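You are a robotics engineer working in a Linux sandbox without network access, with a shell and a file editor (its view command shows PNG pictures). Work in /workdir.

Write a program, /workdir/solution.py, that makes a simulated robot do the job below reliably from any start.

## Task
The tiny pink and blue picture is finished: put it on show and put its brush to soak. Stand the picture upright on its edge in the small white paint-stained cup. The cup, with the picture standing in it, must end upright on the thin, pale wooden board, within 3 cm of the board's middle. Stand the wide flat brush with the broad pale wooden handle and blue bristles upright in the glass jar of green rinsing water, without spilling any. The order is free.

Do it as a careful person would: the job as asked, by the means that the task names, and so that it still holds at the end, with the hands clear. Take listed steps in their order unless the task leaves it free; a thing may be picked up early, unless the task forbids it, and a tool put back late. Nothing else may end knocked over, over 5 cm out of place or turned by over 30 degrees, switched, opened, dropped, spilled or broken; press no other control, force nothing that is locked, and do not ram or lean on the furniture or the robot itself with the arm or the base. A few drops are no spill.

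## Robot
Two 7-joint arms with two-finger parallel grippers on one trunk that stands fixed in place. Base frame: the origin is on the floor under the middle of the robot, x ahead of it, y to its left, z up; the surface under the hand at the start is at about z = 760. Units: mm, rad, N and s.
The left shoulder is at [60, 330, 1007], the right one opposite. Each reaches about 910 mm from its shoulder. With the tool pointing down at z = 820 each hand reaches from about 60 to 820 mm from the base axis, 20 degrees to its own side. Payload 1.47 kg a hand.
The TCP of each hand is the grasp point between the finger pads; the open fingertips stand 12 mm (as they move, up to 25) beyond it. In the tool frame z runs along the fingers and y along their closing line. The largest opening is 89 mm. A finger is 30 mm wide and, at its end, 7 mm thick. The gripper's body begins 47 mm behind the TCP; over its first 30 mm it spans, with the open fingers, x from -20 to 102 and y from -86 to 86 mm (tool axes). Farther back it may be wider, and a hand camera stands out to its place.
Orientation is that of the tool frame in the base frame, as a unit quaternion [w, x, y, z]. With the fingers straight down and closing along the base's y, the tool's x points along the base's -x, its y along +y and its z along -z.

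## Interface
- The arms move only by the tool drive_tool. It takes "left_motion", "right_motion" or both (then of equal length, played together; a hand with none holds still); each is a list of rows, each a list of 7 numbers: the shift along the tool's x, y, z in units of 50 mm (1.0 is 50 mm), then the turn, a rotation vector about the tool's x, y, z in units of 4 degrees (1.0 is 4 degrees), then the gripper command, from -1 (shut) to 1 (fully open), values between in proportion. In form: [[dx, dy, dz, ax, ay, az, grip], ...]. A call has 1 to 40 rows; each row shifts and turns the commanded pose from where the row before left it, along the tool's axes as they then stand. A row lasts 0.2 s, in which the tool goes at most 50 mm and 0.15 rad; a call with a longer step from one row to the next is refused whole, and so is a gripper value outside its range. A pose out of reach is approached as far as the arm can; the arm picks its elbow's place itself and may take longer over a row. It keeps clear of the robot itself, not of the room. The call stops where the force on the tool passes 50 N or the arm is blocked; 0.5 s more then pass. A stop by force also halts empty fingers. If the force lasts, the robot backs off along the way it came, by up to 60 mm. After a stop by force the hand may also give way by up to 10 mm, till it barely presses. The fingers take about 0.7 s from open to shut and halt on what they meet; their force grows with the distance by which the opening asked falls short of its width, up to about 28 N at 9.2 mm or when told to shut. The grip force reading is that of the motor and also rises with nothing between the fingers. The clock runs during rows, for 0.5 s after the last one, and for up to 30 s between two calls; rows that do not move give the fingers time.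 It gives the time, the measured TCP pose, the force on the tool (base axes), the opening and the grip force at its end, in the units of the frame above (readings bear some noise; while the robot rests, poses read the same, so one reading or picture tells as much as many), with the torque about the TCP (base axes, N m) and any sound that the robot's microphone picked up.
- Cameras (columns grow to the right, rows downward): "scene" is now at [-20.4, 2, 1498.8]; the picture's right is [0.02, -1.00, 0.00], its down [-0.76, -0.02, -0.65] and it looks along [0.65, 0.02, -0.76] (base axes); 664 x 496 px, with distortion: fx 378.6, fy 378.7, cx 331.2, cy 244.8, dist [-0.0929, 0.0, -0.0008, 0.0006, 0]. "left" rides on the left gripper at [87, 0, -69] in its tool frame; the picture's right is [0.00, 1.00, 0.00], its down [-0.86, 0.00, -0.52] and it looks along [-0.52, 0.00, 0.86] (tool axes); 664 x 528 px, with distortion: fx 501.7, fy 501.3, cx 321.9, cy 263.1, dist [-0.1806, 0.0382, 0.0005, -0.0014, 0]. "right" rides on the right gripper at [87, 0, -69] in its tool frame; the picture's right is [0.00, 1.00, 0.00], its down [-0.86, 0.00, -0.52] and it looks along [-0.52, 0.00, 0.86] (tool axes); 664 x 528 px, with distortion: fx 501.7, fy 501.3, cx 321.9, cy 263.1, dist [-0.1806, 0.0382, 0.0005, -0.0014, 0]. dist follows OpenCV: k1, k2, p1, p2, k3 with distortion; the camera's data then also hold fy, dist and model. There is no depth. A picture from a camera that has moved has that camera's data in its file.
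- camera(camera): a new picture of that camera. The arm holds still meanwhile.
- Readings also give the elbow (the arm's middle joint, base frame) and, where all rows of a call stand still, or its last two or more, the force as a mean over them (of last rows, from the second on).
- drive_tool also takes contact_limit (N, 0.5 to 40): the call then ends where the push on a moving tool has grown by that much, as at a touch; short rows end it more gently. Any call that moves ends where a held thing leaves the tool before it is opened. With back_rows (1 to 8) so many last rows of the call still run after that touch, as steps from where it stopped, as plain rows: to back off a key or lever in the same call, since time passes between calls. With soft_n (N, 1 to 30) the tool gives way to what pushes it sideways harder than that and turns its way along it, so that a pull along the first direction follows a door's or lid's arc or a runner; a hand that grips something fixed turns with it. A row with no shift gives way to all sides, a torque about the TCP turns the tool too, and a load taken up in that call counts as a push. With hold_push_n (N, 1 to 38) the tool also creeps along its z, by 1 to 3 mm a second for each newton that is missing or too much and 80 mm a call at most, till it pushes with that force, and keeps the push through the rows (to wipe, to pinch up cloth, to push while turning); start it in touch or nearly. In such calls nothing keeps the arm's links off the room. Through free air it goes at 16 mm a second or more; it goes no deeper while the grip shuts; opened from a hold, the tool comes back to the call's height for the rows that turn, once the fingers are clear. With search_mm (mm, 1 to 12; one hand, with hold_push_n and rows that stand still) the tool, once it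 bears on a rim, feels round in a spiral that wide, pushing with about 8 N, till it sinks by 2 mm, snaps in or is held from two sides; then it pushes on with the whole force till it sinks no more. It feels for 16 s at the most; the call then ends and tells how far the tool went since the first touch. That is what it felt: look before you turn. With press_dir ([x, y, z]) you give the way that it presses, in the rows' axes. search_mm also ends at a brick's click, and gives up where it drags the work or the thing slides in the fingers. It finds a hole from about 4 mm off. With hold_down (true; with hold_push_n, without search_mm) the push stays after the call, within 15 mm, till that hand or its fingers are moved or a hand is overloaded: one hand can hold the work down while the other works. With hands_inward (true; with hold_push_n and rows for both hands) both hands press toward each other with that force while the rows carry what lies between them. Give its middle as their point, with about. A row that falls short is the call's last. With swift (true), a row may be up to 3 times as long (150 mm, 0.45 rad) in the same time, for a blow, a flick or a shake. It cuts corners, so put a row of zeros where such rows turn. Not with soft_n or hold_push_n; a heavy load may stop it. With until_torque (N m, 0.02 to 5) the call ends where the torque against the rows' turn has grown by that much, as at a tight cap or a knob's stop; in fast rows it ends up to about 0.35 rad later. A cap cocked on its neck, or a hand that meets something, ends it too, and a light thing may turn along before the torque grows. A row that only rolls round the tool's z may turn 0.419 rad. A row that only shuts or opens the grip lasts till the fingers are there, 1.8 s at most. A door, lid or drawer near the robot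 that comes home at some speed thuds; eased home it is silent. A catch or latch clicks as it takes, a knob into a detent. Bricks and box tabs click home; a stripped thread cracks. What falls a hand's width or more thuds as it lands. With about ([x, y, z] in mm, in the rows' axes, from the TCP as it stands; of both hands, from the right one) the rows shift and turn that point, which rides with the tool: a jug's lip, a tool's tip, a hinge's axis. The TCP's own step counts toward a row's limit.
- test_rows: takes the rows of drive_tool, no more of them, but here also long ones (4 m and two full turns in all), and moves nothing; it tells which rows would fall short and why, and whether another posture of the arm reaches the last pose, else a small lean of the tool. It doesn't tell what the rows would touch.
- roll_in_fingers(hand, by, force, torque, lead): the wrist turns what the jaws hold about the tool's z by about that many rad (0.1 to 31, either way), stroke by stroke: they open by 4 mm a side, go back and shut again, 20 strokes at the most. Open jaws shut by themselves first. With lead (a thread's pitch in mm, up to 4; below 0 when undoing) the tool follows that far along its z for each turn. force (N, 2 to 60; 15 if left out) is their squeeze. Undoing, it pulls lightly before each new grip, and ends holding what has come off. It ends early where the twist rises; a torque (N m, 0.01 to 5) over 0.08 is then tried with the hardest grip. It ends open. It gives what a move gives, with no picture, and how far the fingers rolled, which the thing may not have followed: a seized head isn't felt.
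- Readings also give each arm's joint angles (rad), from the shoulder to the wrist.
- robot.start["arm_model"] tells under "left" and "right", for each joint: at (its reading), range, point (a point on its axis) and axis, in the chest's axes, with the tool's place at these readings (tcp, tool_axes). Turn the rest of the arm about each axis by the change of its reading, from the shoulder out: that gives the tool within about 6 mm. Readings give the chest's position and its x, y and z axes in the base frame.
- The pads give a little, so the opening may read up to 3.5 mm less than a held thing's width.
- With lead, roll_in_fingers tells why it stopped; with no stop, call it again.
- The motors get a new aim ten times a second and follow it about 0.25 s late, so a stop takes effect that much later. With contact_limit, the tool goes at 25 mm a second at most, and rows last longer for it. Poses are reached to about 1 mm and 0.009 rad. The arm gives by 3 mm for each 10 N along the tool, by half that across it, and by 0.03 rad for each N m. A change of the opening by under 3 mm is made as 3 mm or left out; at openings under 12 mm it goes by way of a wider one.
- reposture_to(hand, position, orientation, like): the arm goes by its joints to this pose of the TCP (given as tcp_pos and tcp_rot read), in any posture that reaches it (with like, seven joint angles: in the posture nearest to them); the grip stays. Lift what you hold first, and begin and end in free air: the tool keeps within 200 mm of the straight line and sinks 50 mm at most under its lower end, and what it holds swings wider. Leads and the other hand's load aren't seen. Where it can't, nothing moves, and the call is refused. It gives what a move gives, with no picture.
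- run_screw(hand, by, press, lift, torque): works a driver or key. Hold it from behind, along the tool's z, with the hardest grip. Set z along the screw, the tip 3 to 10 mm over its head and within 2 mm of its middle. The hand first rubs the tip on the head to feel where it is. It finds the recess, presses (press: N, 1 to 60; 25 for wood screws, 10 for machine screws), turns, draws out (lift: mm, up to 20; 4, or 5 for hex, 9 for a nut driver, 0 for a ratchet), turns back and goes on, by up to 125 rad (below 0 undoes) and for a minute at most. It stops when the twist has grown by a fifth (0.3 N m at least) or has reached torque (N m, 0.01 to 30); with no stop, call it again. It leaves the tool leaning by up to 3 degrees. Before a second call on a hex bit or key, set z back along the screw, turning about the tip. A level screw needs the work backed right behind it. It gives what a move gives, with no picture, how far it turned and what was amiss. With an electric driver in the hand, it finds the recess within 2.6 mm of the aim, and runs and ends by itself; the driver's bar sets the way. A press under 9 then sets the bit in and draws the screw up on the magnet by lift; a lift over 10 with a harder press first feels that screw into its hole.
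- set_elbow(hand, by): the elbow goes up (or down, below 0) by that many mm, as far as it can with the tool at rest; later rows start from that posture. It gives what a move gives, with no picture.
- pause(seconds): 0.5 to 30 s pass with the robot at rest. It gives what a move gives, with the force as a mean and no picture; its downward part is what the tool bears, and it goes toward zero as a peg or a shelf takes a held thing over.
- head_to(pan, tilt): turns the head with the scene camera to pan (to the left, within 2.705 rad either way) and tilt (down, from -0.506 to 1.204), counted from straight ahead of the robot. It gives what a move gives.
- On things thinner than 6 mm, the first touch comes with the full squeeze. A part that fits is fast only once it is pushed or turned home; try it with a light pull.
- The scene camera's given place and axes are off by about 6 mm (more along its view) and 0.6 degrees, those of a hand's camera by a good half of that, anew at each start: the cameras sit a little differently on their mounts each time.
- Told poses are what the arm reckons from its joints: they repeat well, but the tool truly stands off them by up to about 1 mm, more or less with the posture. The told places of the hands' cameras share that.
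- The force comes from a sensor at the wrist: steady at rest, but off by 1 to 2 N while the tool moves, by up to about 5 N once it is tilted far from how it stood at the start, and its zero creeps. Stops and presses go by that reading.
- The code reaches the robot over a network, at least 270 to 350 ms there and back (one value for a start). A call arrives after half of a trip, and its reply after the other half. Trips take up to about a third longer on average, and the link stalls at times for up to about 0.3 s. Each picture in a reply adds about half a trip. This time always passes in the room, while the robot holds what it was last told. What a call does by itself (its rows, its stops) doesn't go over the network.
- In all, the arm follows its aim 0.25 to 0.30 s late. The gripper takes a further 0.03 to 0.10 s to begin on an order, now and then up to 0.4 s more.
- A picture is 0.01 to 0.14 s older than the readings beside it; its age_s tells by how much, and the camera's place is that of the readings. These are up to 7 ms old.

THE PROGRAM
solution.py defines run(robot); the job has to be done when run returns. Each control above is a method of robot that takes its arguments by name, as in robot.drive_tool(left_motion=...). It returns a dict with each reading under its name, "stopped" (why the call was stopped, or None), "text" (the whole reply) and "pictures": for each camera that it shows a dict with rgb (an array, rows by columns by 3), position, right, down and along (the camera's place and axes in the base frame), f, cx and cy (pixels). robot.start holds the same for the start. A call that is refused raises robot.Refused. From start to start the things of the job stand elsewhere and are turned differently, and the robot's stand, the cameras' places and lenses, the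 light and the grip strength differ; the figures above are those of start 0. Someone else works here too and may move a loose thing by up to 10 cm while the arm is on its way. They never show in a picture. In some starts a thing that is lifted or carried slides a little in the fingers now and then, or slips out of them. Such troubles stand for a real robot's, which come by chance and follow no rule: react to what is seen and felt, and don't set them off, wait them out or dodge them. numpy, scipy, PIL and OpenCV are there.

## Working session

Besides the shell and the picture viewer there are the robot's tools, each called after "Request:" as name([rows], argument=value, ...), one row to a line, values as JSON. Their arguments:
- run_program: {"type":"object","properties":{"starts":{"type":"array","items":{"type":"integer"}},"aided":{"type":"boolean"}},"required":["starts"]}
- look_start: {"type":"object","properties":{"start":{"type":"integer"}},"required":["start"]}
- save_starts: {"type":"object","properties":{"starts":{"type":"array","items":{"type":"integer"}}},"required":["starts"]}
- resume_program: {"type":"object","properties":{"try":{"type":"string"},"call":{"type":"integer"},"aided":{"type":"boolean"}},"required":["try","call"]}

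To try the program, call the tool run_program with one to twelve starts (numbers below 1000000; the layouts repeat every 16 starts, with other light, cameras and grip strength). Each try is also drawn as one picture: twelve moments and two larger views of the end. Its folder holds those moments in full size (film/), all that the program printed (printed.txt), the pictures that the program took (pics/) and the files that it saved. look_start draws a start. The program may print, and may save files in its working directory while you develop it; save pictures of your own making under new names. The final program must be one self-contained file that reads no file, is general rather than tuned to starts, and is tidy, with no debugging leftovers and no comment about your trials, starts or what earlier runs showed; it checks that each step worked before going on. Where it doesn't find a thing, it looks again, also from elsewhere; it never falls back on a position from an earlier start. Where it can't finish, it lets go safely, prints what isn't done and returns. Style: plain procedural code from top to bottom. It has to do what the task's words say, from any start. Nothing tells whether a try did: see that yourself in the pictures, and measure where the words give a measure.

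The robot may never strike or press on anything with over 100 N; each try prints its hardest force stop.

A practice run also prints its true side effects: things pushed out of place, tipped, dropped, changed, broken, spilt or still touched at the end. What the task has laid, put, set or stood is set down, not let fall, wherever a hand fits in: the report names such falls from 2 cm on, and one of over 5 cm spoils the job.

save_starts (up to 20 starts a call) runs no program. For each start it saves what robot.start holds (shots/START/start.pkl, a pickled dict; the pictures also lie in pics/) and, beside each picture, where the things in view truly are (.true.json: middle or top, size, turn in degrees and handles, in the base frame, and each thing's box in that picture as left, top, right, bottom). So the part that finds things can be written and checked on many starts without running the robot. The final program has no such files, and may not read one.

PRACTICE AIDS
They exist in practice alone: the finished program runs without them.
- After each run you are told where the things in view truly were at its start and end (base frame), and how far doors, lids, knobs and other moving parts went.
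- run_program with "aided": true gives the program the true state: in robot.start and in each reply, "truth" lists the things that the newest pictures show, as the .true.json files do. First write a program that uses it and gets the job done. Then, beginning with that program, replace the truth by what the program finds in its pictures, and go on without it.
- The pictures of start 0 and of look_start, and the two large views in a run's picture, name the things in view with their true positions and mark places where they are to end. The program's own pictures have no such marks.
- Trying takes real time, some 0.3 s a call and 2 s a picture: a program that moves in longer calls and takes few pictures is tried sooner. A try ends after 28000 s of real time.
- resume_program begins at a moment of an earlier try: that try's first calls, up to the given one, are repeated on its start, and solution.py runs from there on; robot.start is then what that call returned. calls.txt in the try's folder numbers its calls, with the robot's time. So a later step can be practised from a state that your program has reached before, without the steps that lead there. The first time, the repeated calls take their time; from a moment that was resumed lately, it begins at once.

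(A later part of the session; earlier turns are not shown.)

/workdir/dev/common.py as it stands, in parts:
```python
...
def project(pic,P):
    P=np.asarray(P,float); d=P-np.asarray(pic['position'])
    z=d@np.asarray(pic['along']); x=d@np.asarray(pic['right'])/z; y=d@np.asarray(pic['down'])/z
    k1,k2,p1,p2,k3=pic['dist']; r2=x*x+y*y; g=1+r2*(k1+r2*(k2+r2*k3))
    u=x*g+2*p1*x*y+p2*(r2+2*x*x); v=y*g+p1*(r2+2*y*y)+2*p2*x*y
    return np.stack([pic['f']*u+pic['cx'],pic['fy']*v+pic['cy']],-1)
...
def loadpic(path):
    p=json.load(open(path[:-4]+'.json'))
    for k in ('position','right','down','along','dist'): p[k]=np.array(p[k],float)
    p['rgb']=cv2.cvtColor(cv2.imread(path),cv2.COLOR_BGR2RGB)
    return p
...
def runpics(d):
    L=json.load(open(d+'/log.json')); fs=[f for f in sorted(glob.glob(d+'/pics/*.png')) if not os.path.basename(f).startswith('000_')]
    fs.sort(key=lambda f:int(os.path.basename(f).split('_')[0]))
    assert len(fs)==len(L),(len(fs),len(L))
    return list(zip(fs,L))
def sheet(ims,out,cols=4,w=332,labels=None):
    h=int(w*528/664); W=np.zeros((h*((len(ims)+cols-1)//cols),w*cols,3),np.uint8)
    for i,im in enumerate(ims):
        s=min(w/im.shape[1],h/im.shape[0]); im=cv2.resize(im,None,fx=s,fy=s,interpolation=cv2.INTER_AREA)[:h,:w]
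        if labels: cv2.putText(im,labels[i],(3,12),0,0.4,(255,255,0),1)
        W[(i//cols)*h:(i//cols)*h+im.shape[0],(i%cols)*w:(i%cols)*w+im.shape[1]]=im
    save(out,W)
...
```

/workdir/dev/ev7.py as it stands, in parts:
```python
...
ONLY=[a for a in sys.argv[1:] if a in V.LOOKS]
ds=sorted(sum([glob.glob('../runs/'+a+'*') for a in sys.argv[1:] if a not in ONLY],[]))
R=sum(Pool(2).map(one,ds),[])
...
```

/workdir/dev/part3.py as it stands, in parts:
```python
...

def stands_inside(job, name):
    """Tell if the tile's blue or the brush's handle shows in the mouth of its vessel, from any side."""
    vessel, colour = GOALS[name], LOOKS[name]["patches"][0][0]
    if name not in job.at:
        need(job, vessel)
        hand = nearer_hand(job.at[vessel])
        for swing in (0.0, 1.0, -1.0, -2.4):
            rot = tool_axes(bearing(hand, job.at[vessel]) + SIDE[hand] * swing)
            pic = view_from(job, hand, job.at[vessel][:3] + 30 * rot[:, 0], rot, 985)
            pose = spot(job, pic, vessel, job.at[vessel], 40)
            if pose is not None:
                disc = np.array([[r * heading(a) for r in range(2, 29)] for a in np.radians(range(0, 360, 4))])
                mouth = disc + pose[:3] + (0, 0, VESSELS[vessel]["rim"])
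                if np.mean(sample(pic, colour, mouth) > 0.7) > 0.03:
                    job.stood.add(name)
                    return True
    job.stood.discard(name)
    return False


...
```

View /workdir/dev/m1.png

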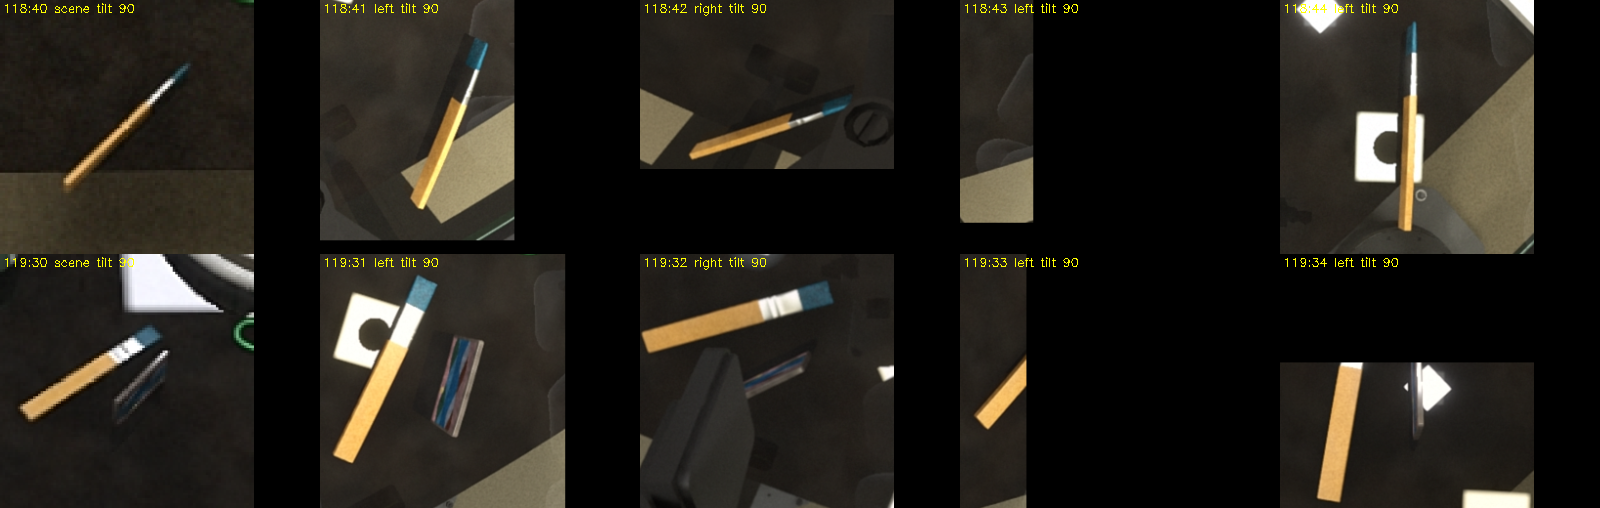

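```bash
cd /workdir/runs && sed -n '/brush has slipped/,$p' 024_start118/log.txt | grep "share\|find brush\|PIC.*stands" | cut -c1-100 | head -30; cd ../dev; python - <<'EOF'
from common import *
ims=[];labs=[]
for d in ('024_start118','023_start116','023_start106','024_start121'):
    n=0
    for i,(f,l) in enumerate(runpics('../runs/'+d)):
        t=l['truth'].get('jar')
        if l['tag'].startswith('stands_inside') and t and np.hypot(*np.subtract(t['centre'][:2],l['tcp'][0][:2]))<45 and n<(2 if '118' in d else 1):
            pic=loadpic(f); im=pic['rgb'].copy(); c=np.r_[t['centre'][:2],865]
            for q in project(pic,c+28*np.array([[np.cos(a),np.sin(a),0] for a in np.arange(0,6.28,.2)])): cv2.circle(im,tuple(int(a) for a in q),1,(255,0,0),-1)
            u,v=project(pic,c).astype(int)
            ims.append(cv2.copyMakeBorder(im,200,200,200,200,0)[v+40:v+360,u+40:u+360]); labs.append(d[-3:]+':%d'%i); n+=1
sheet(ims,'m1.png',cols=5,w=320,labels=labs)
EOF
```

```text
      sfind brush score 0.00 None  
      find brush score 0.00 None  
      find brush score 0.00 None  
      find brush score 0.00 None  
      find brush score 0.00 None  
      find brush score 0.00 None  
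      find brush score 0.00 None  
155   PIC 47 left stands_inside
      share wood 0.182
165   PIC 52 left stands_inside
      share blue 0.228
169   PIC 54 left stands_inside
      share wood 0.215
```

View /workdir/dev/m1.png

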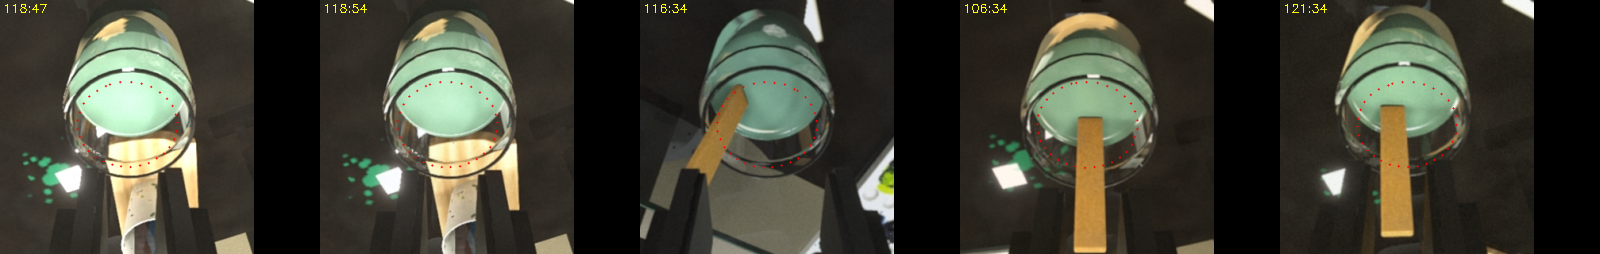

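```bash
cd /workdir/dev; cat mk.sh; cat part1.py
```

```text
#!/bin/bash
cd /workdir/dev
cat part1.py part2.py part3.py > core.py
if [ "$1" = final ]; then cp core.py ../solution.py; else cat core.py footer.py $1 > ../solution.py; fi
python -c "import ast;ast.parse(open('/workdir/solution.py').read())" && wc -l core.py
"""Stand the picture tile in the cup, the cup on the board, and the brush in the jar.

The cup goes to the board first. The tile and the brush lie flat, so one hand picks each of them up
from above and tilts it, and the other hand takes it by its upper end and lowers it into its vessel.
Lengths are in mm and angles in rad. The pose of a thing is (x, y, height of its top face, yaw).
"""
from contextlib import suppress
from types import SimpleNamespace

import cv2
import numpy as np
from scipy import ndimage
from scipy.spatial.transform import Rotation

TABLE = 760.0
TABLE_TINT = np.array([1.07, 1.0, 0.855])
DOWN = np.array([0.0, 0.0, -1.0])
SIDE = {"left": 1.0, "right": -1.0}
OTHER = {"left": "right", "right": "left"}

# How each thing looks: the size and height of the face that is sought (for the jar, its water), the
# depth and taper of the wall under that face, the picture channel in which its outline stands out,
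# the score of a clear match, the yaws to try in degrees, and its colour patches as (colour, range
# along it, range to each side).
LOOKS = {
    "board": dict(size=(120, 80), top=9, wall=(0, 1), edge="warmth", clear=0.33, yaws=range(0, 180, 4),
                  patches=[("wood", (-54, 54), (29, 35))]),
    "cup": dict(size=(64.5,), top=60, wall=(60, 0.7), edge="paleness", clear=0.45, yaws=[0],
                patches=[("white", (-20, 20), (7, 20))]),
    "brush": dict(size=(148, 16), top=6, wall=(0, 1), edge="value", clear=0.35, yaws=range(0, 360, 3),
                  patches=[("wood", (-68, 18), (0, 3)), ("white", (30, 48), (0, 3)), ("blue", (59, 69), (0, 3))]),
    "tile": dict(size=(68, 40), top=4, wall=(0, 1), edge="b", clear=0.28, yaws=range(0, 180, 6),
                 patches=[("blue", (-28, 28), (0, 3)), ("pink", (-28, 28), (14, 17))]),
    "jar": dict(size=(77,), top=56, wall=(50, 1), edge="g", clear=0.3, yaws=[0],
                patches=[("water", (-25, 25), (8, 25))]),
}
FAINT = 0.1  # the score that is enough to see a thing again at its last place
CELL = 2.0

# How the flat things are held: their measures, how far below the middle the first hand may grip, how
# much of the upper end the second hand takes, and the lean at which they are left in their vessel.
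FLAT = {
    "tile": dict(length=68, width=41, thick=4, grips=(12,), overlap=20, lean=0.0),
    "brush": dict(length=148, width=16, thick=6, grips=(5, -22, 32), overlap=30, lean=0.19),
}
# The vessels' rim and inner floor, counted from the face that is sought.
VESSELS = {"cup": dict(rim=0, floor=-56), "jar": dict(rim=49, floor=-51)}
GOALS = {"cup": "board", "tile": "cup", "brush": "jar"}

SHOULDER = {"left": (60.0, 330.0), "right": (60.0, -330.0)}
PARKED_JOINTS = [0.2, -0.8, -0.6, 2.4, -0.4, 1.4, 0.4]
HOVER = 955.0  # at this height a hand and what it carries flat pass over the work
HIGH = 1020.0  # and at this height over the tall things behind it
HANDOVER_SPOTS = [(x, y, 945.0) for x in (400, 450, 500) for y in range(-80, 121, 40)]
SEARCH_SPOTS = [(x, y) for x in (550, 350) for y in (50, -130, 230)]
CUP_OPENING, CUP_WIDTH, CUP_SQUEEZE = 80.0, 61.5, 57.0
CUP_CARRY = 845.0  # the cup is carried low, round the jar
TRIES = 10


class Setback(Exception):
    """A step did not work out; the job goes on from a new look at the table."""


class Moved(Setback):
    """A thing has been moved while a hand was on its way to it."""


# ---------------------------------------------------------------- geometry

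def wrap(angle):
    return (angle + np.pi) % (2 * np.pi) - np.pi


def heading(yaw):
    return np.array([np.cos(yaw), np.sin(yaw), 0.0])


def spin(yaw):
    return np.array([[np.cos(yaw), -np.sin(yaw)], [np.sin(yaw), np.cos(yaw)]])


def at_height(xy, z):
    """One point or many, put at height z."""
    xy = np.asarray(xy, float)[..., :2]
    return np.concatenate([xy, np.full_like(xy[..., :1], z)], -1)


def apart(a, b):
    return np.hypot(a[0] - b[0], a[1] - b[1])


def turn(rotation_vector):
    return Rotation.from_rotvec(rotation_vector).as_matrix()


def turn_between(a, b):
    return Rotation.from_matrix(a.T @ b).as_rotvec()


def axes(x, z):
    return np.column_stack([x, np.cross(z, x), z])


def tool_axes(yaw, lean=(0.0, 0.0, 0.0)):
    """A tool that points down with its camera side toward yaw, then leaned by a rotation vector."""
    return turn(lean) @ axes(heading(yaw), DOWN)


def lean_toward(yaw, angle):
    return angle * np.cross(DOWN, heading(yaw))


def yaw_and_lean(rot):
    normal = np.cross(DOWN, rot[:, 2])
    lean = normal / np.sinc(np.arccos(np.clip(DOWN @ rot[:, 2], -1, 1)) / np.pi)
    x = turn(-lean) @ rot[:, 0]
    return np.arctan2(x[1], x[0]), lean


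def bearing(hand, point):
    return np.arctan2(point[1] - SHOULDER[hand][1], point[0] - SHOULDER[hand][0])


def fingertip(opening):
    """How far the fingertips stand beyond the TCP."""
    return np.interp(opening, [0, 16, 40, 56, 72, 89], [24.6, 24.8, 23.7, 21.4, 17.6, 12.0])


def beside(name, pose, points):
    """Level distance of points from a thing's outline; below zero inside it."""
    half = np.array(LOOKS[name]["size"]) / 2
    local = (np.asarray(points)[..., :2] - pose[:2]) @ spin(pose[3])
    if len(half) == 1:
        return np.linalg.norm(local, axis=-1) - half[0]
    excess = abs(local) - half
    return np.linalg.norm(np.maximum(excess, 0), axis=-1) + np.minimum(excess.max(-1), 0)


# ---------------------------------------------------------------- pictures

def ramp(x, zero, one):
    return np.clip((x - zero) / (one - zero), 0, 1)


def white_balance(pic):
    """Gains that undo a camera's colour cast, from a picture whose dark parts are the table."""
    pixels = cv2.GaussianBlur(pic["rgb"].astype(np.float32), (0, 0), 1.5).reshape(-1, 3)
    value = pixels.max(1)
    low, high = np.percentile(value, (5, 30))
    dark = pixels[(value >= low) & (value <= high)].mean(0) + 5
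    return (TABLE_TINT * dark[1] / dark) ** 0.85


def add_channels(pic, gains):
    """Add the edge channels and a map from 0 to 1 for each colour; glare may hide a glossy colour."""
    balanced = np.where(pic["rgb"] < 250, np.minimum(pic["rgb"] * gains, 255), 255)
    r, g, b = cv2.split(cv2.GaussianBlur(balanced.astype(np.float32), (0, 0), 0.6))
    value, least = np.maximum(np.maximum(r, g), b), np.minimum(np.minimum(r, g), b)
    red, blue = np.log((r + 5) / (g + 5)), np.log((b + 5) / (g + 5))
    glare = 0.5 * ramp(least, 170, 230)
    return dict(
        pic, g=g, b=2 * b, value=value, paleness=2 * least - value, warmth=1.4 * r - b,
        wood=ramp(r - b, 28, 50) * ramp(red, -0.06, 0.0) * ramp(blue, -0.12, -0.22),
        blue=np.maximum(glare, ramp(b - r, 4, 16) * ramp(blue, -0.08, 0.0)),
        pink=np.maximum(glare, ramp(red, 0.0, 0.08) * ramp(blue, -0.26, -0.16) * ramp(r, 40, 60)),
        water=np.maximum(glare, ramp(red, -0.05, -0.13) * ramp(red, -0.55, -0.42) * ramp(blue, -0.4, -0.3)
                         * ramp(blue, 0.0, -0.07) * ramp(g, 45, 70)),
        white=ramp(least, 35, 55) * ramp(abs(red), 0.2, 0.12) * ramp(blue, -0.32, -0.22))


def sample(pic, channel, points, outside=0.0):
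    """A channel's values where the camera sees a two-dimensional array of points."""
    rays = points - pic["position"]
    depth = np.maximum(rays @ pic["along"], 1.0)
    x, y = rays @ pic["right"] / depth, rays @ pic["down"] / depth
    k1, k2, p1, p2, k3 = pic["dist"]
    r2 = np.minimum(x * x + y * y, 2.0)
    gain = 1 + r2 * (k1 + r2 * (k2 + r2 * k3))
    u = pic["cx"] + pic["f"] * (x * gain + 2 * p1 * x * y + p2 * (r2 + 2 * x * x))
    v = pic["cy"] + pic["fy"] * (y * gain + p1 * (r2 + 2 * y * y) + 2 * p2 * x * y)
    return cv2.remap(pic[channel], u.astype(np.float32), v.astype(np.float32), cv2.INTER_LINEAR, borderValue=outside)


def outline(name):
    """Points round a thing's top face, from its middle, and their outward normals."""
    half = np.array(LOOKS[name]["size"]) / 2
    if len(half) == 1:
        normals = np.array([heading(a)[:2] for a in np.radians(range(0, 360, 5))])
        return half * normals, normals
    points, normals = [], []
    for normal in np.array([(1.0, 0.0), (0.0, 1.0), (-1.0, 0.0), (0.0, -1.0)]):
        extent = half @ abs(normal[::-1]) - 3
        for t in np.linspace(-extent, extent, 10 + int(extent / 5)):
            points.append(normal * half + t * normal[::-1])
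            normals.append(normal)
    return np.array(points), np.array(normals)


def colour_patches(name):
    """Each colour of a thing, with points from its middle where that colour shows."""
    return [(colour, np.array([(u, side * v) for u in np.linspace(*along, 6) for v in across for side in (1, -1)]))
            for colour, along, across in LOOKS[name]["patches"]]


def colour_score(pic, name, pose):
    """How well a thing's colours show at a pose; what lies outside the picture counts half."""
    return np.prod([sample(pic, colour, at_height([pose[:2] + xy @ spin(pose[3]).T], pose[2]), 0.5).mean()
                    for colour, xy in colour_patches(name)])


def rough_matches(pic, name, centre, span):
    """The few best poses within span of centre, by colours and outline."""
    looks = LOOKS[name]
    n = int((span + np.linalg.norm(looks["size"]) / 2) / CELL) + 3
    shifts = np.dstack(np.mgrid[-n:n + 1, -n:n + 1]) * CELL
    grid = at_height(shifts + centre[:2], centre[2])
    patches = [(sample(pic, colour, grid), xy) for colour, xy in colour_patches(name)]
    slope = np.nan_to_num(np.gradient(cv2.GaussianBlur(sample(pic, looks["edge"], grid, np.nan), (5, 5), 0.9)))
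    slope /= np.hypot(*slope) + 3
    likely = cv2.blur(patches[0][0], (int(min(looks["size"]) / CELL),) * 2) > 0.15
    cells = np.flatnonzero(likely & (abs(shifts).max(2) <= span))
    rim, normals = outline(name)

    def under(image, xy, yaw):
        return image.take(cells[:, None] + np.rint(xy @ spin(yaw).T / CELL).astype(int) @ (2 * n + 1, 1))

    score, best_yaw = np.zeros((2, *likely.shape))
    for yaw in np.radians(looks["yaws"]):
        colour = np.prod([under(image, xy, yaw).mean(1) for image, xy in patches], 0)
        edge = -sum(under(slope[k], rim, yaw) @ (normals @ spin(yaw)[k]) for k in (0, 1)) / len(rim)
        better = colour * edge > score.flat[cells]
        score.flat[cells[better]], best_yaw.flat[cells[better]] = (colour * edge)[better], yaw
    peaks = (score == ndimage.maximum_filter(score, 9)) & (score > 0.03)
    return list(np.c_[grid[peaks], best_yaw[peaks]][np.argsort(-score[peaks])][:8])


def fit_outline(pic, name, guess):
    """Fit a thing's silhouette to the picture's edges; gives its pose and the share of it that fits."""
    looks, eye, pose = LOOKS[name], pic["position"], np.array(guess, float)
    depth, taper = looks["wall"]
    pixel = np.linalg.norm(pose[:3] - eye) / pic["f"]
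    near = max(1.3, pixel)
    stiffness = np.array([0.02, 0.02, 4.0 if pic["calibrated"] else (0.3 * pixel) ** 2, 50.0])
    for window in (6, 4, 3, 3):
        arms, normals = (a @ spin(pose[3]).T for a in outline(name))
        height = eye[2] - pose[2]
        top = pose[:2] + arms
        foot = eye[:2] + (pose[:2] + taper * arms - eye[:2]) * height / (height + depth)
        wall_shows = ((foot - top) * normals).sum(1, keepdims=True) > 0
        points = np.where(wall_shows, foot, top)
        plain = ~wall_shows[:, 0] | (name != "jar")  # the jar's rings and label hide the near side of its water

        offsets = np.arange(-window - 2 * pixel, window + 2 * pixel, max(0.3, pixel / 2))
        lines = points[:, None] + offsets[:, None] * normals[:, None]
        tangents = (normals @ spin(np.pi / 2).T)[:, None]
        profiles = np.mean([sample(pic, looks["edge"], at_height(lines + t * tangents, pose[2]), np.nan)
                            for t in (-1, 0, 1)], 0)
        fall = np.nan_to_num(-ndimage.gaussian_filter1d(profiles, 1.5, axis=1, order=1, mode="nearest"))
        steepest = fall.argmax(1)
        strong = plain & (fall.max(1) > 2.5) & (steepest > 0) & (steepest < len(offsets) - 1)

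        effect = np.c_[normals, ((points - eye[:2]) * normals).sum(1) / height, -(arms * tangents[:, 0]).sum(1)]
        effect *= np.where(wall_shows, height / (height + depth), 1)
        change = np.zeros(4)
        for slack in (4, 2, 1, 1, 0.7):
            miss = offsets[steepest] - effect @ change
            weighted = effect.T * strong / (1 + (miss / (slack * near)) ** 2) ** 2
            change = np.linalg.solve(weighted @ effect + np.diag(stiffness),
                                     weighted @ offsets[steepest] + stiffness * (guess - pose))
        pose += change
    return pose, np.mean(strong & (abs(miss) < near), where=plain)
```

```bash
cd /workdir/dev; cat part2.py
```

```text
# ---------------------------------------------------------------- motion

def measured(job, hand):
    w, x, y, z = job.readings[hand + "_tcp_rot"]
    return np.array(job.readings[hand + "_tcp_pos"], float), Rotation.from_quat([x, y, z, w]).as_matrix()


def check_grips(job):
    """Raise if a hand has lost what it held."""
    for hand, (name, width) in job.grips.items():
        if abs(job.readings[hand + "_width"] - width) > 2.5:
            del job.grips[hand]
            raise Setback(f"the {name} has slipped in the {hand} hand")


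def drive(job, hand, point, rot, step=40.0, **options):
    """Drive straight toward a pose, never swinging the camera past the shoulder; tells if it got there."""
    point = np.asarray(point, float)
    start, start_rot = job.aim[hand]
    (yaw0, lean0), (yaw1, lean1) = yaw_and_lean(start_rot), yaw_and_lean(rot)
    wound = bearing(hand, start) + SIDE[hand] * job.readings[hand + "_joint angles"][6]
    yaw0 = wound + wrap(yaw0 - wound)
    yaw1 = bearing(hand, point) + wrap(yaw1 - bearing(hand, point))
    angle = abs(yaw1 - yaw0) + np.linalg.norm(lean1 - lean0)
    count = 1 + int(max(np.linalg.norm(point - start) / step, angle / 0.14))
    poses = [(start + t * (point - start), tool_axes(yaw0 + t * (yaw1 - yaw0), lean0 + t * (lean1 - lean0)))
             for t in np.linspace(0, 1, count + 1)]
    rows = np.array([[*(rot_a.T @ (b - a) / 50), *(np.degrees(turn_between(rot_a, rot_b)) / 4),
                      job.opening[hand] / 44.5 - 1] for (a, rot_a), (b, rot_b) in zip(poses, poses[1:])])
    for first in range(0, count, 40):
        job.readings = job.robot.drive_tool(**{hand + "_motion": rows[first:first + 40].tolist()}, **options)
        if job.readings["stopped"]:
            break
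    now, now_rot = measured(job, hand)
    shift, twist = now - point, turn_between(rot, now_rot)
    arrived = not job.readings["stopped"] and np.linalg.norm(shift) < 3.5 and np.linalg.norm(twist) < 0.04
    # Rows count from the commanded pose, which the readings give only with noise.
    job.aim[hand] = (point + shift / 2, rot @ turn(twist / 2)) if arrived else (now, now_rot)
    check_grips(job)
    return arrived


def move(job, hand, point, rot, step=40.0):
    """Go through free air, and make sure of having arrived."""
    if not drive(job, hand, point, rot, step):
        if job.readings["stopped"] or not drive(job, hand, point, rot, step):
            raise Setback(f"the {hand} hand did not get to {np.round(point)}")


def feel(job, hand, point, rot, step, force, leeway=0.0):
    """Creep toward a pose; tells if it touched, which it may only within leeway of the pose."""
    for _ in range(2):
        if drive(job, hand, point, rot, step, contact_limit=force):
            return False
        if job.readings["stopped"] and np.linalg.norm(job.aim[hand][0] - point) < leeway:
            return True
    raise Setback(f"the {hand} hand was stopped early at {np.round(job.aim[hand][0])}")


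def set_fingers(job, hand, opening):
    job.opening[hand] = opening
    job.readings = job.robot.drive_tool(**{hand + "_motion": [[0, 0, 0, 0, 0, 0, opening / 44.5 - 1]]})
    return job.readings[hand + "_width"]


def grip(job, hand, name, width, squeeze=0.0):
    """Close the fingers toward squeeze; they have to come to rest at the thing's width."""
    opening = job.opening[hand]
    if abs(set_fingers(job, hand, squeeze) - width) > 2.5:
        set_fingers(job, hand, opening)
        raise Setback(f"the {hand} hand did not get hold of the {name}")
    job.grips[hand] = (name, width)


def release(job, hand, opening):
    job.grips.pop(hand, None)
    if set_fingers(job, hand, opening) < opening - 4:
        set_fingers(job, hand, opening)


def back_off(job, hand, distance):
    point, rot = job.aim[hand]
    move(job, hand, point - distance * rot[:, 2], rot, 15)


def rise(job, hand, height=HOVER):
    point, rot = job.aim[hand]
    if point[2] < height - 5:
        drive(job, hand, at_height(point, height), rot, 20)


def park(job, hand):
    """Take a hand to its own side, out of the other's way and the head's view, and undo its elbow's drift."""
    berth = np.array([300.0, 520.0 * SIDE[hand], HIGH])
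    if apart(job.aim[hand][0], berth) > 20:
        rise(job, hand)
        arrived = drive(job, hand, berth, tool_axes(bearing(hand, berth)))
        if arrived and abs(job.readings[hand + "_elbow"][1] - SHOULDER[hand][1]) > 100:
            with suppress(job.robot.Refused):
                job.readings = job.robot.reposture_to(hand=hand, position=job.readings[hand + "_tcp_pos"],
                                                      orientation=job.readings[hand + "_tcp_rot"], like=PARKED_JOINTS)
            job.aim[hand] = measured(job, hand)


# ---------------------------------------------------------------- looking

def look(job, camera):
    pic = job.robot.camera(camera=camera)["pictures"][camera]
    pic = dict(pic, **{key: np.array(pic[key], float) for key in ("position", "right", "down", "along")})
    pic["calibrated"] = camera in job.camera_shift
    if pic["calibrated"]:
        pic["position"] += measured(job, camera)[1] @ job.camera_shift[camera]
    return add_channels(pic, job.gains[camera])


def on_board(job, point):
    return "board" in job.at and beside("board", job.at["board"], point) < 0


def resting_height(job, name, point):
    """The height of a thing's top where it rests at point, on the table or on the board."""
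    return TABLE + LOOKS[name]["top"] + (LOOKS["board"]["top"] if name != "board" and on_board(job, point) else 0)


def matches(job, pic, name, centre, span):
    """Where a thing may rest within span of centre, as (score from 0 to 1, pose), the best first."""
    eye, found = pic["position"], []
    guesses = rough_matches(pic, name, at_height(centre, resting_height(job, name, centre)), span)
    if name in job.at and apart(job.at[name], centre) < span:
        guesses.append(job.at[name].copy())
    for guess in guesses:
        guess[:3] = eye + (guess[:3] - eye) * (resting_height(job, name, guess) - eye[2]) / (guess[2] - eye[2])
        pose, fit = fit_outline(pic, name, guess)
        found.append((colour_score(pic, name, pose) * fit ** 2, pose))
    return sorted((match for match in found if match[0] >= FAINT), key=lambda match: -match[0])


def spot(job, pic, name, centre, span):
    """The pose of a thing within span of centre, or None; a faint match counts only at its last place."""
    for score, pose in matches(job, pic, name, centre, span)[:1]:
        last = job.at.get(name)
        if name != "brush" and last is not None:  # the others look the same from both ends
            pose[3] = last[3] + wrap(2 * (pose[3] - last[3])) / 2
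        leeway = 6 + 0.03 * np.linalg.norm(pose[:3] - pic["position"])
        if score >= LOOKS[name]["clear"] or last is not None and apart(pose, last) < leeway:
            return pose
    return None


def view_from(job, hand, point, rot, height):
    """Go over a point, as near as the arm reaches with ease, and take a picture."""
    park(job, OTHER[hand])
    rise(job, hand, height)
    excess = max(0, apart(point, SHOULDER[hand]) - 650)
    drive(job, hand, at_height(point, height) - excess * heading(bearing(hand, point)), rot)
    return look(job, hand)


def close_look(job, hand, name, guess, rot, height=HOVER):
    """Measure a thing from above, changing the viewpoint if glare hides it or it is off centre."""
    for shift in ((25, 0, 0), (0, 55, 0), (0, -55, 0), (-30, 0, 0)):
        point = guess[:3] + rot @ np.subtract(shift, (0, 0, height - guess[2]))
        pose = spot(job, view_from(job, hand, point, rot, height), name, guess, 130)
        if pose is not None:
            job.at[name] = pose
            if apart(pose, guess) < 25:
                return pose
            guess = pose
    raise Setback(f"the {name} is not where it was seen")


def check_unmoved(name, pose, last, leeway):
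    if apart(pose, last) > leeway or abs(wrap(pose[3] - last[3])) > 0.25:
        raise Moved(f"the {name} has been moved")


def confirm(job, hand, name, height=HOVER):
    """Make sure that a thing is still in its place, if need be from higher up, and give that place."""
    last, (point, rot) = job.at[name], job.aim[hand]
    pose = spot(job, look(job, hand), name, last, 110)
    if pose is None or apart(pose, last) > 5:
        pose = close_look(job, hand, name, last, rot, height)
        check_unmoved(name, pose, last, 10)
        move(job, hand, at_height(point, height), rot, 20)
        feel(job, hand, point, rot, 5, 3)
    return pose


def nearer_hand(point):
    return min(SIDE, key=lambda hand: apart(point, SHOULDER[hand]))


def leads(job, name, overview):
    """Where a thing may be: its last place, what the head sees, then what the hands see all over the table."""
    if name in job.at:
        yield job.at[name]
    for _, pose in matches(job, overview, name, (480, 40), 360)[:3]:
        yield pose
    for point in SEARCH_SPOTS:
        hand = nearer_hand(point)
        outward = bearing(hand, point)
        pic = view_from(job, hand, point, tool_axes(outward, lean_toward(outward, 0.4)), HIGH)
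        for _, pose in matches(job, pic, name, point, 200)[:1]:
            yield pose


def locate(job, name, overview):
    """Unless a thing stands in its vessel or the head sees it at its last place, seek it with the hand cameras."""
    if name in job.stood or name in job.at and spot(job, overview, name, job.at[name], 24) is not None:
        return
    for guess in leads(job, name, overview):
        hand = nearer_hand(guess)
        with suppress(Setback):
            close_look(job, hand, name, guess, tool_axes(bearing(hand, guess)), HIGH)
            return
    job.at.pop(name, None)


def calibrate(job, hand):
    """Find how the hand's camera sits off its given place, by seeing one thing from three sides."""
    for name in sorted(job.at, key=lambda name: abs(apart(job.at[name], SHOULDER[hand]) - 450)):
        terms, errors, place = [], [], job.at[name]
        for swing in np.array([2.1, 0.0, -2.1]) * np.copysign(1, SIDE[hand] * job.readings[hand + "_joint angles"][6]):
            rot = tool_axes(bearing(hand, place) + swing)
            pose = spot(job, view_from(job, hand, place[:3] + 25 * rot[:, 0], rot, HOVER), name, place, 50)
            if pose is not None:
                terms.append(np.c_[-measured(job, hand)[1], np.eye(3, 2)])
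                errors.append(pose[:3] - (0, 0, resting_height(job, name, pose)))
        if len(terms) >= 2:
            solution = np.linalg.lstsq(np.vstack(terms), np.hstack(errors), rcond=None)[0]
            if abs(np.vstack(terms) @ solution - np.hstack(errors)).max() < 3.5 and np.linalg.norm(solution[:3]) < 16:
                job.camera_shift[hand] = solution[:3]
                return


def survey(job):
    """Clear the head's view and bring the places of all things up to date."""
    for hand in SIDE:
        park(job, hand)
    overview = look(job, "scene")
    for name in ("board", "cup", "brush"):
        locate(job, name, overview)
    for hand in SIDE:
        if hand not in job.camera_shift:
            calibrate(job, hand)
    for name in ("tile", "jar"):
        locate(job, name, overview)


def need(job, *names):
    for name in names:
        if name not in job.at:
            raise Setback(f"the {name} is nowhere to be seen")


# ---------------------------------------------------------------- choosing hand and way

def hand_shape(opening):
    """Corner points of the fingers, their links, the gripper's body and the camera, in the tool frame."""
    finger, link = opening / 2 + 12, 51 + 0.39 * opening
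    corners = [(15, opening / 2 + 8, fingertip(opening)), (0, opening / 2 + 8, fingertip(opening)), (15, finger, -20),
               (10, (finger + link) / 2, -33), (10, link, -45), (22, 52, -47), (22, 0, -47), (35, 52, -130)]
    camera = [(110, 0, -75), (90, 13, -62), (90, -13, -62), (60, 0, -100)]
    return np.array([(i * x, j * y, z) for x, y, z in corners for i in (1, -1) for j in (1, -1)] + camera)


def summit(job, name):
    """The height of a thing together with what may stand in it."""
    inside = [FLAT[n]["length"] + VESSELS[name]["floor"] for n in job.stood if GOALS[n] == name]
    return job.at[name][2] + max([VESSELS[name]["rim"] if name in VESSELS else 0] + inside)


def hanging_height(job, name):
    """The TCP's height at which a hanging thing passes over the work, however far it slides in the fingers."""
    return max(summit(job, other) for other in job.at) + FLAT[name]["length"] + fingertip(0)


def clearance(job, points, skip):
    """The least gap between points and the things not in skip. Behind far things there may be tall clutter."""
    gaps = [np.maximum(beside(name, pose, points) - 2, points[:, 2] - summit(job, name)).min()
            for name, pose in job.at.items() if name not in skip]
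    back = max([640] + [job.at[name][0] + 50 for name in skip])
    return min(gaps + [25, 12 + (back - points[:, 0].max()) / 2])


def ease(hand, point, yaw=None):
    """Zero or less: how well an arm reaches a point, with its camera side toward yaw."""
    distance = apart(point, SHOULDER[hand])
    swing = 0 if yaw is None else abs(np.degrees(wrap(yaw - bearing(hand, point))))
    return -0.005 * distance + 0.1 * min(0, 620 - distance) + 2 * min(0, 680 - distance) + 3 * min(0, 162 - swing)


def plan_cup(job):
    """The hand, its camera's swing from the arm's bearing, and the point by way of which the cup goes."""
    cup, board = job.at["cup"][:3], job.at["board"][:3]
    shape = np.vstack([hand_shape(CUP_OPENING), [33 * heading(a) for a in np.radians(range(0, 360, 45))]])
    places, plans = np.array(list(job.at.values()))[:, :3], []
    for hand in SIDE:
        for swing in np.radians(range(-160, 161, 10)):
            for detour in (0, -80, 80, -160, 160):
                via = (cup + board) / 2 + detour * heading(np.arctan2(*(board - cup)[1::-1]) + np.pi / 2)
                via = np.clip(via, places.min(0), places.max(0))  # outside the work area lies clutter
                way = [cup - (0, 0, 2), *at_height(np.linspace([cup, via], [via, board], 6).reshape(-1, 3), CUP_CARRY),
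                       board + (0, 0, 58)]
                points = np.vstack([p + shape @ tool_axes(bearing(hand, p) + swing).T for p in way])
                merit = clearance(job, points, ["cup", "board"]) + sum(ease(hand, p) for p in (cup, via, board))
                plans.append((merit - 0.02 * abs(detour) - 0.5 * abs(swing), hand, swing, via))
    return max(plans, key=lambda plan: plan[0])[1:]


def flat_grip(pose, plan):
    """The TCP's place and yaw for a planned grip on a flat thing."""
    toward = pose[3] + np.pi * plan.reverse
    return pose[:3] + plan.offset * heading(toward), toward + np.pi * plan.camera_up


def plan_flat(job, name):
    """Choose the hand that picks a flat thing up, whether its rear end is to go down first, how far
    below the middle it is gripped, and whether the camera is on the side of the upper end."""
    pose, opening = job.at[name], FLAT[name]["width"] + 16
    tips = resting_height(job, name, pose) - LOOKS[name]["top"] + fingertip(opening)
    skip = [name, "board"] if on_board(job, pose) else [name]

    def merit(plan):
        point, yaw = flat_grip(pose, plan)
        room = clearance(job, at_height(point, tips) + hand_shape(opening) @ tool_axes(yaw).T, skip)
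        reach = ease(plan.hand, point, yaw) + ease(OTHER[plan.hand], job.at[GOALS[name]])
        return room + reach - 8 * plan.camera_up - 0.3 * abs(plan.offset)

    return max((SimpleNamespace(hand=hand, reverse=reverse, offset=offset, camera_up=camera_up)
                for hand in SIDE for reverse in range(2 if name == "tile" else 1)
                for offset in FLAT[name]["grips"] for camera_up in range(2)), key=merit)


def plan_handover(job, origin):
    """A point between the arms where a thing that slips has bare table under it."""
    def merit(point):
        room = min(beside(name, pose, point) for name, pose in job.at.items())
        return min(room, 120) - 0.1 * apart(point, origin) - 0.1 * abs(point[1])

    return np.array(max(HANDOVER_SPOTS, key=merit))
```

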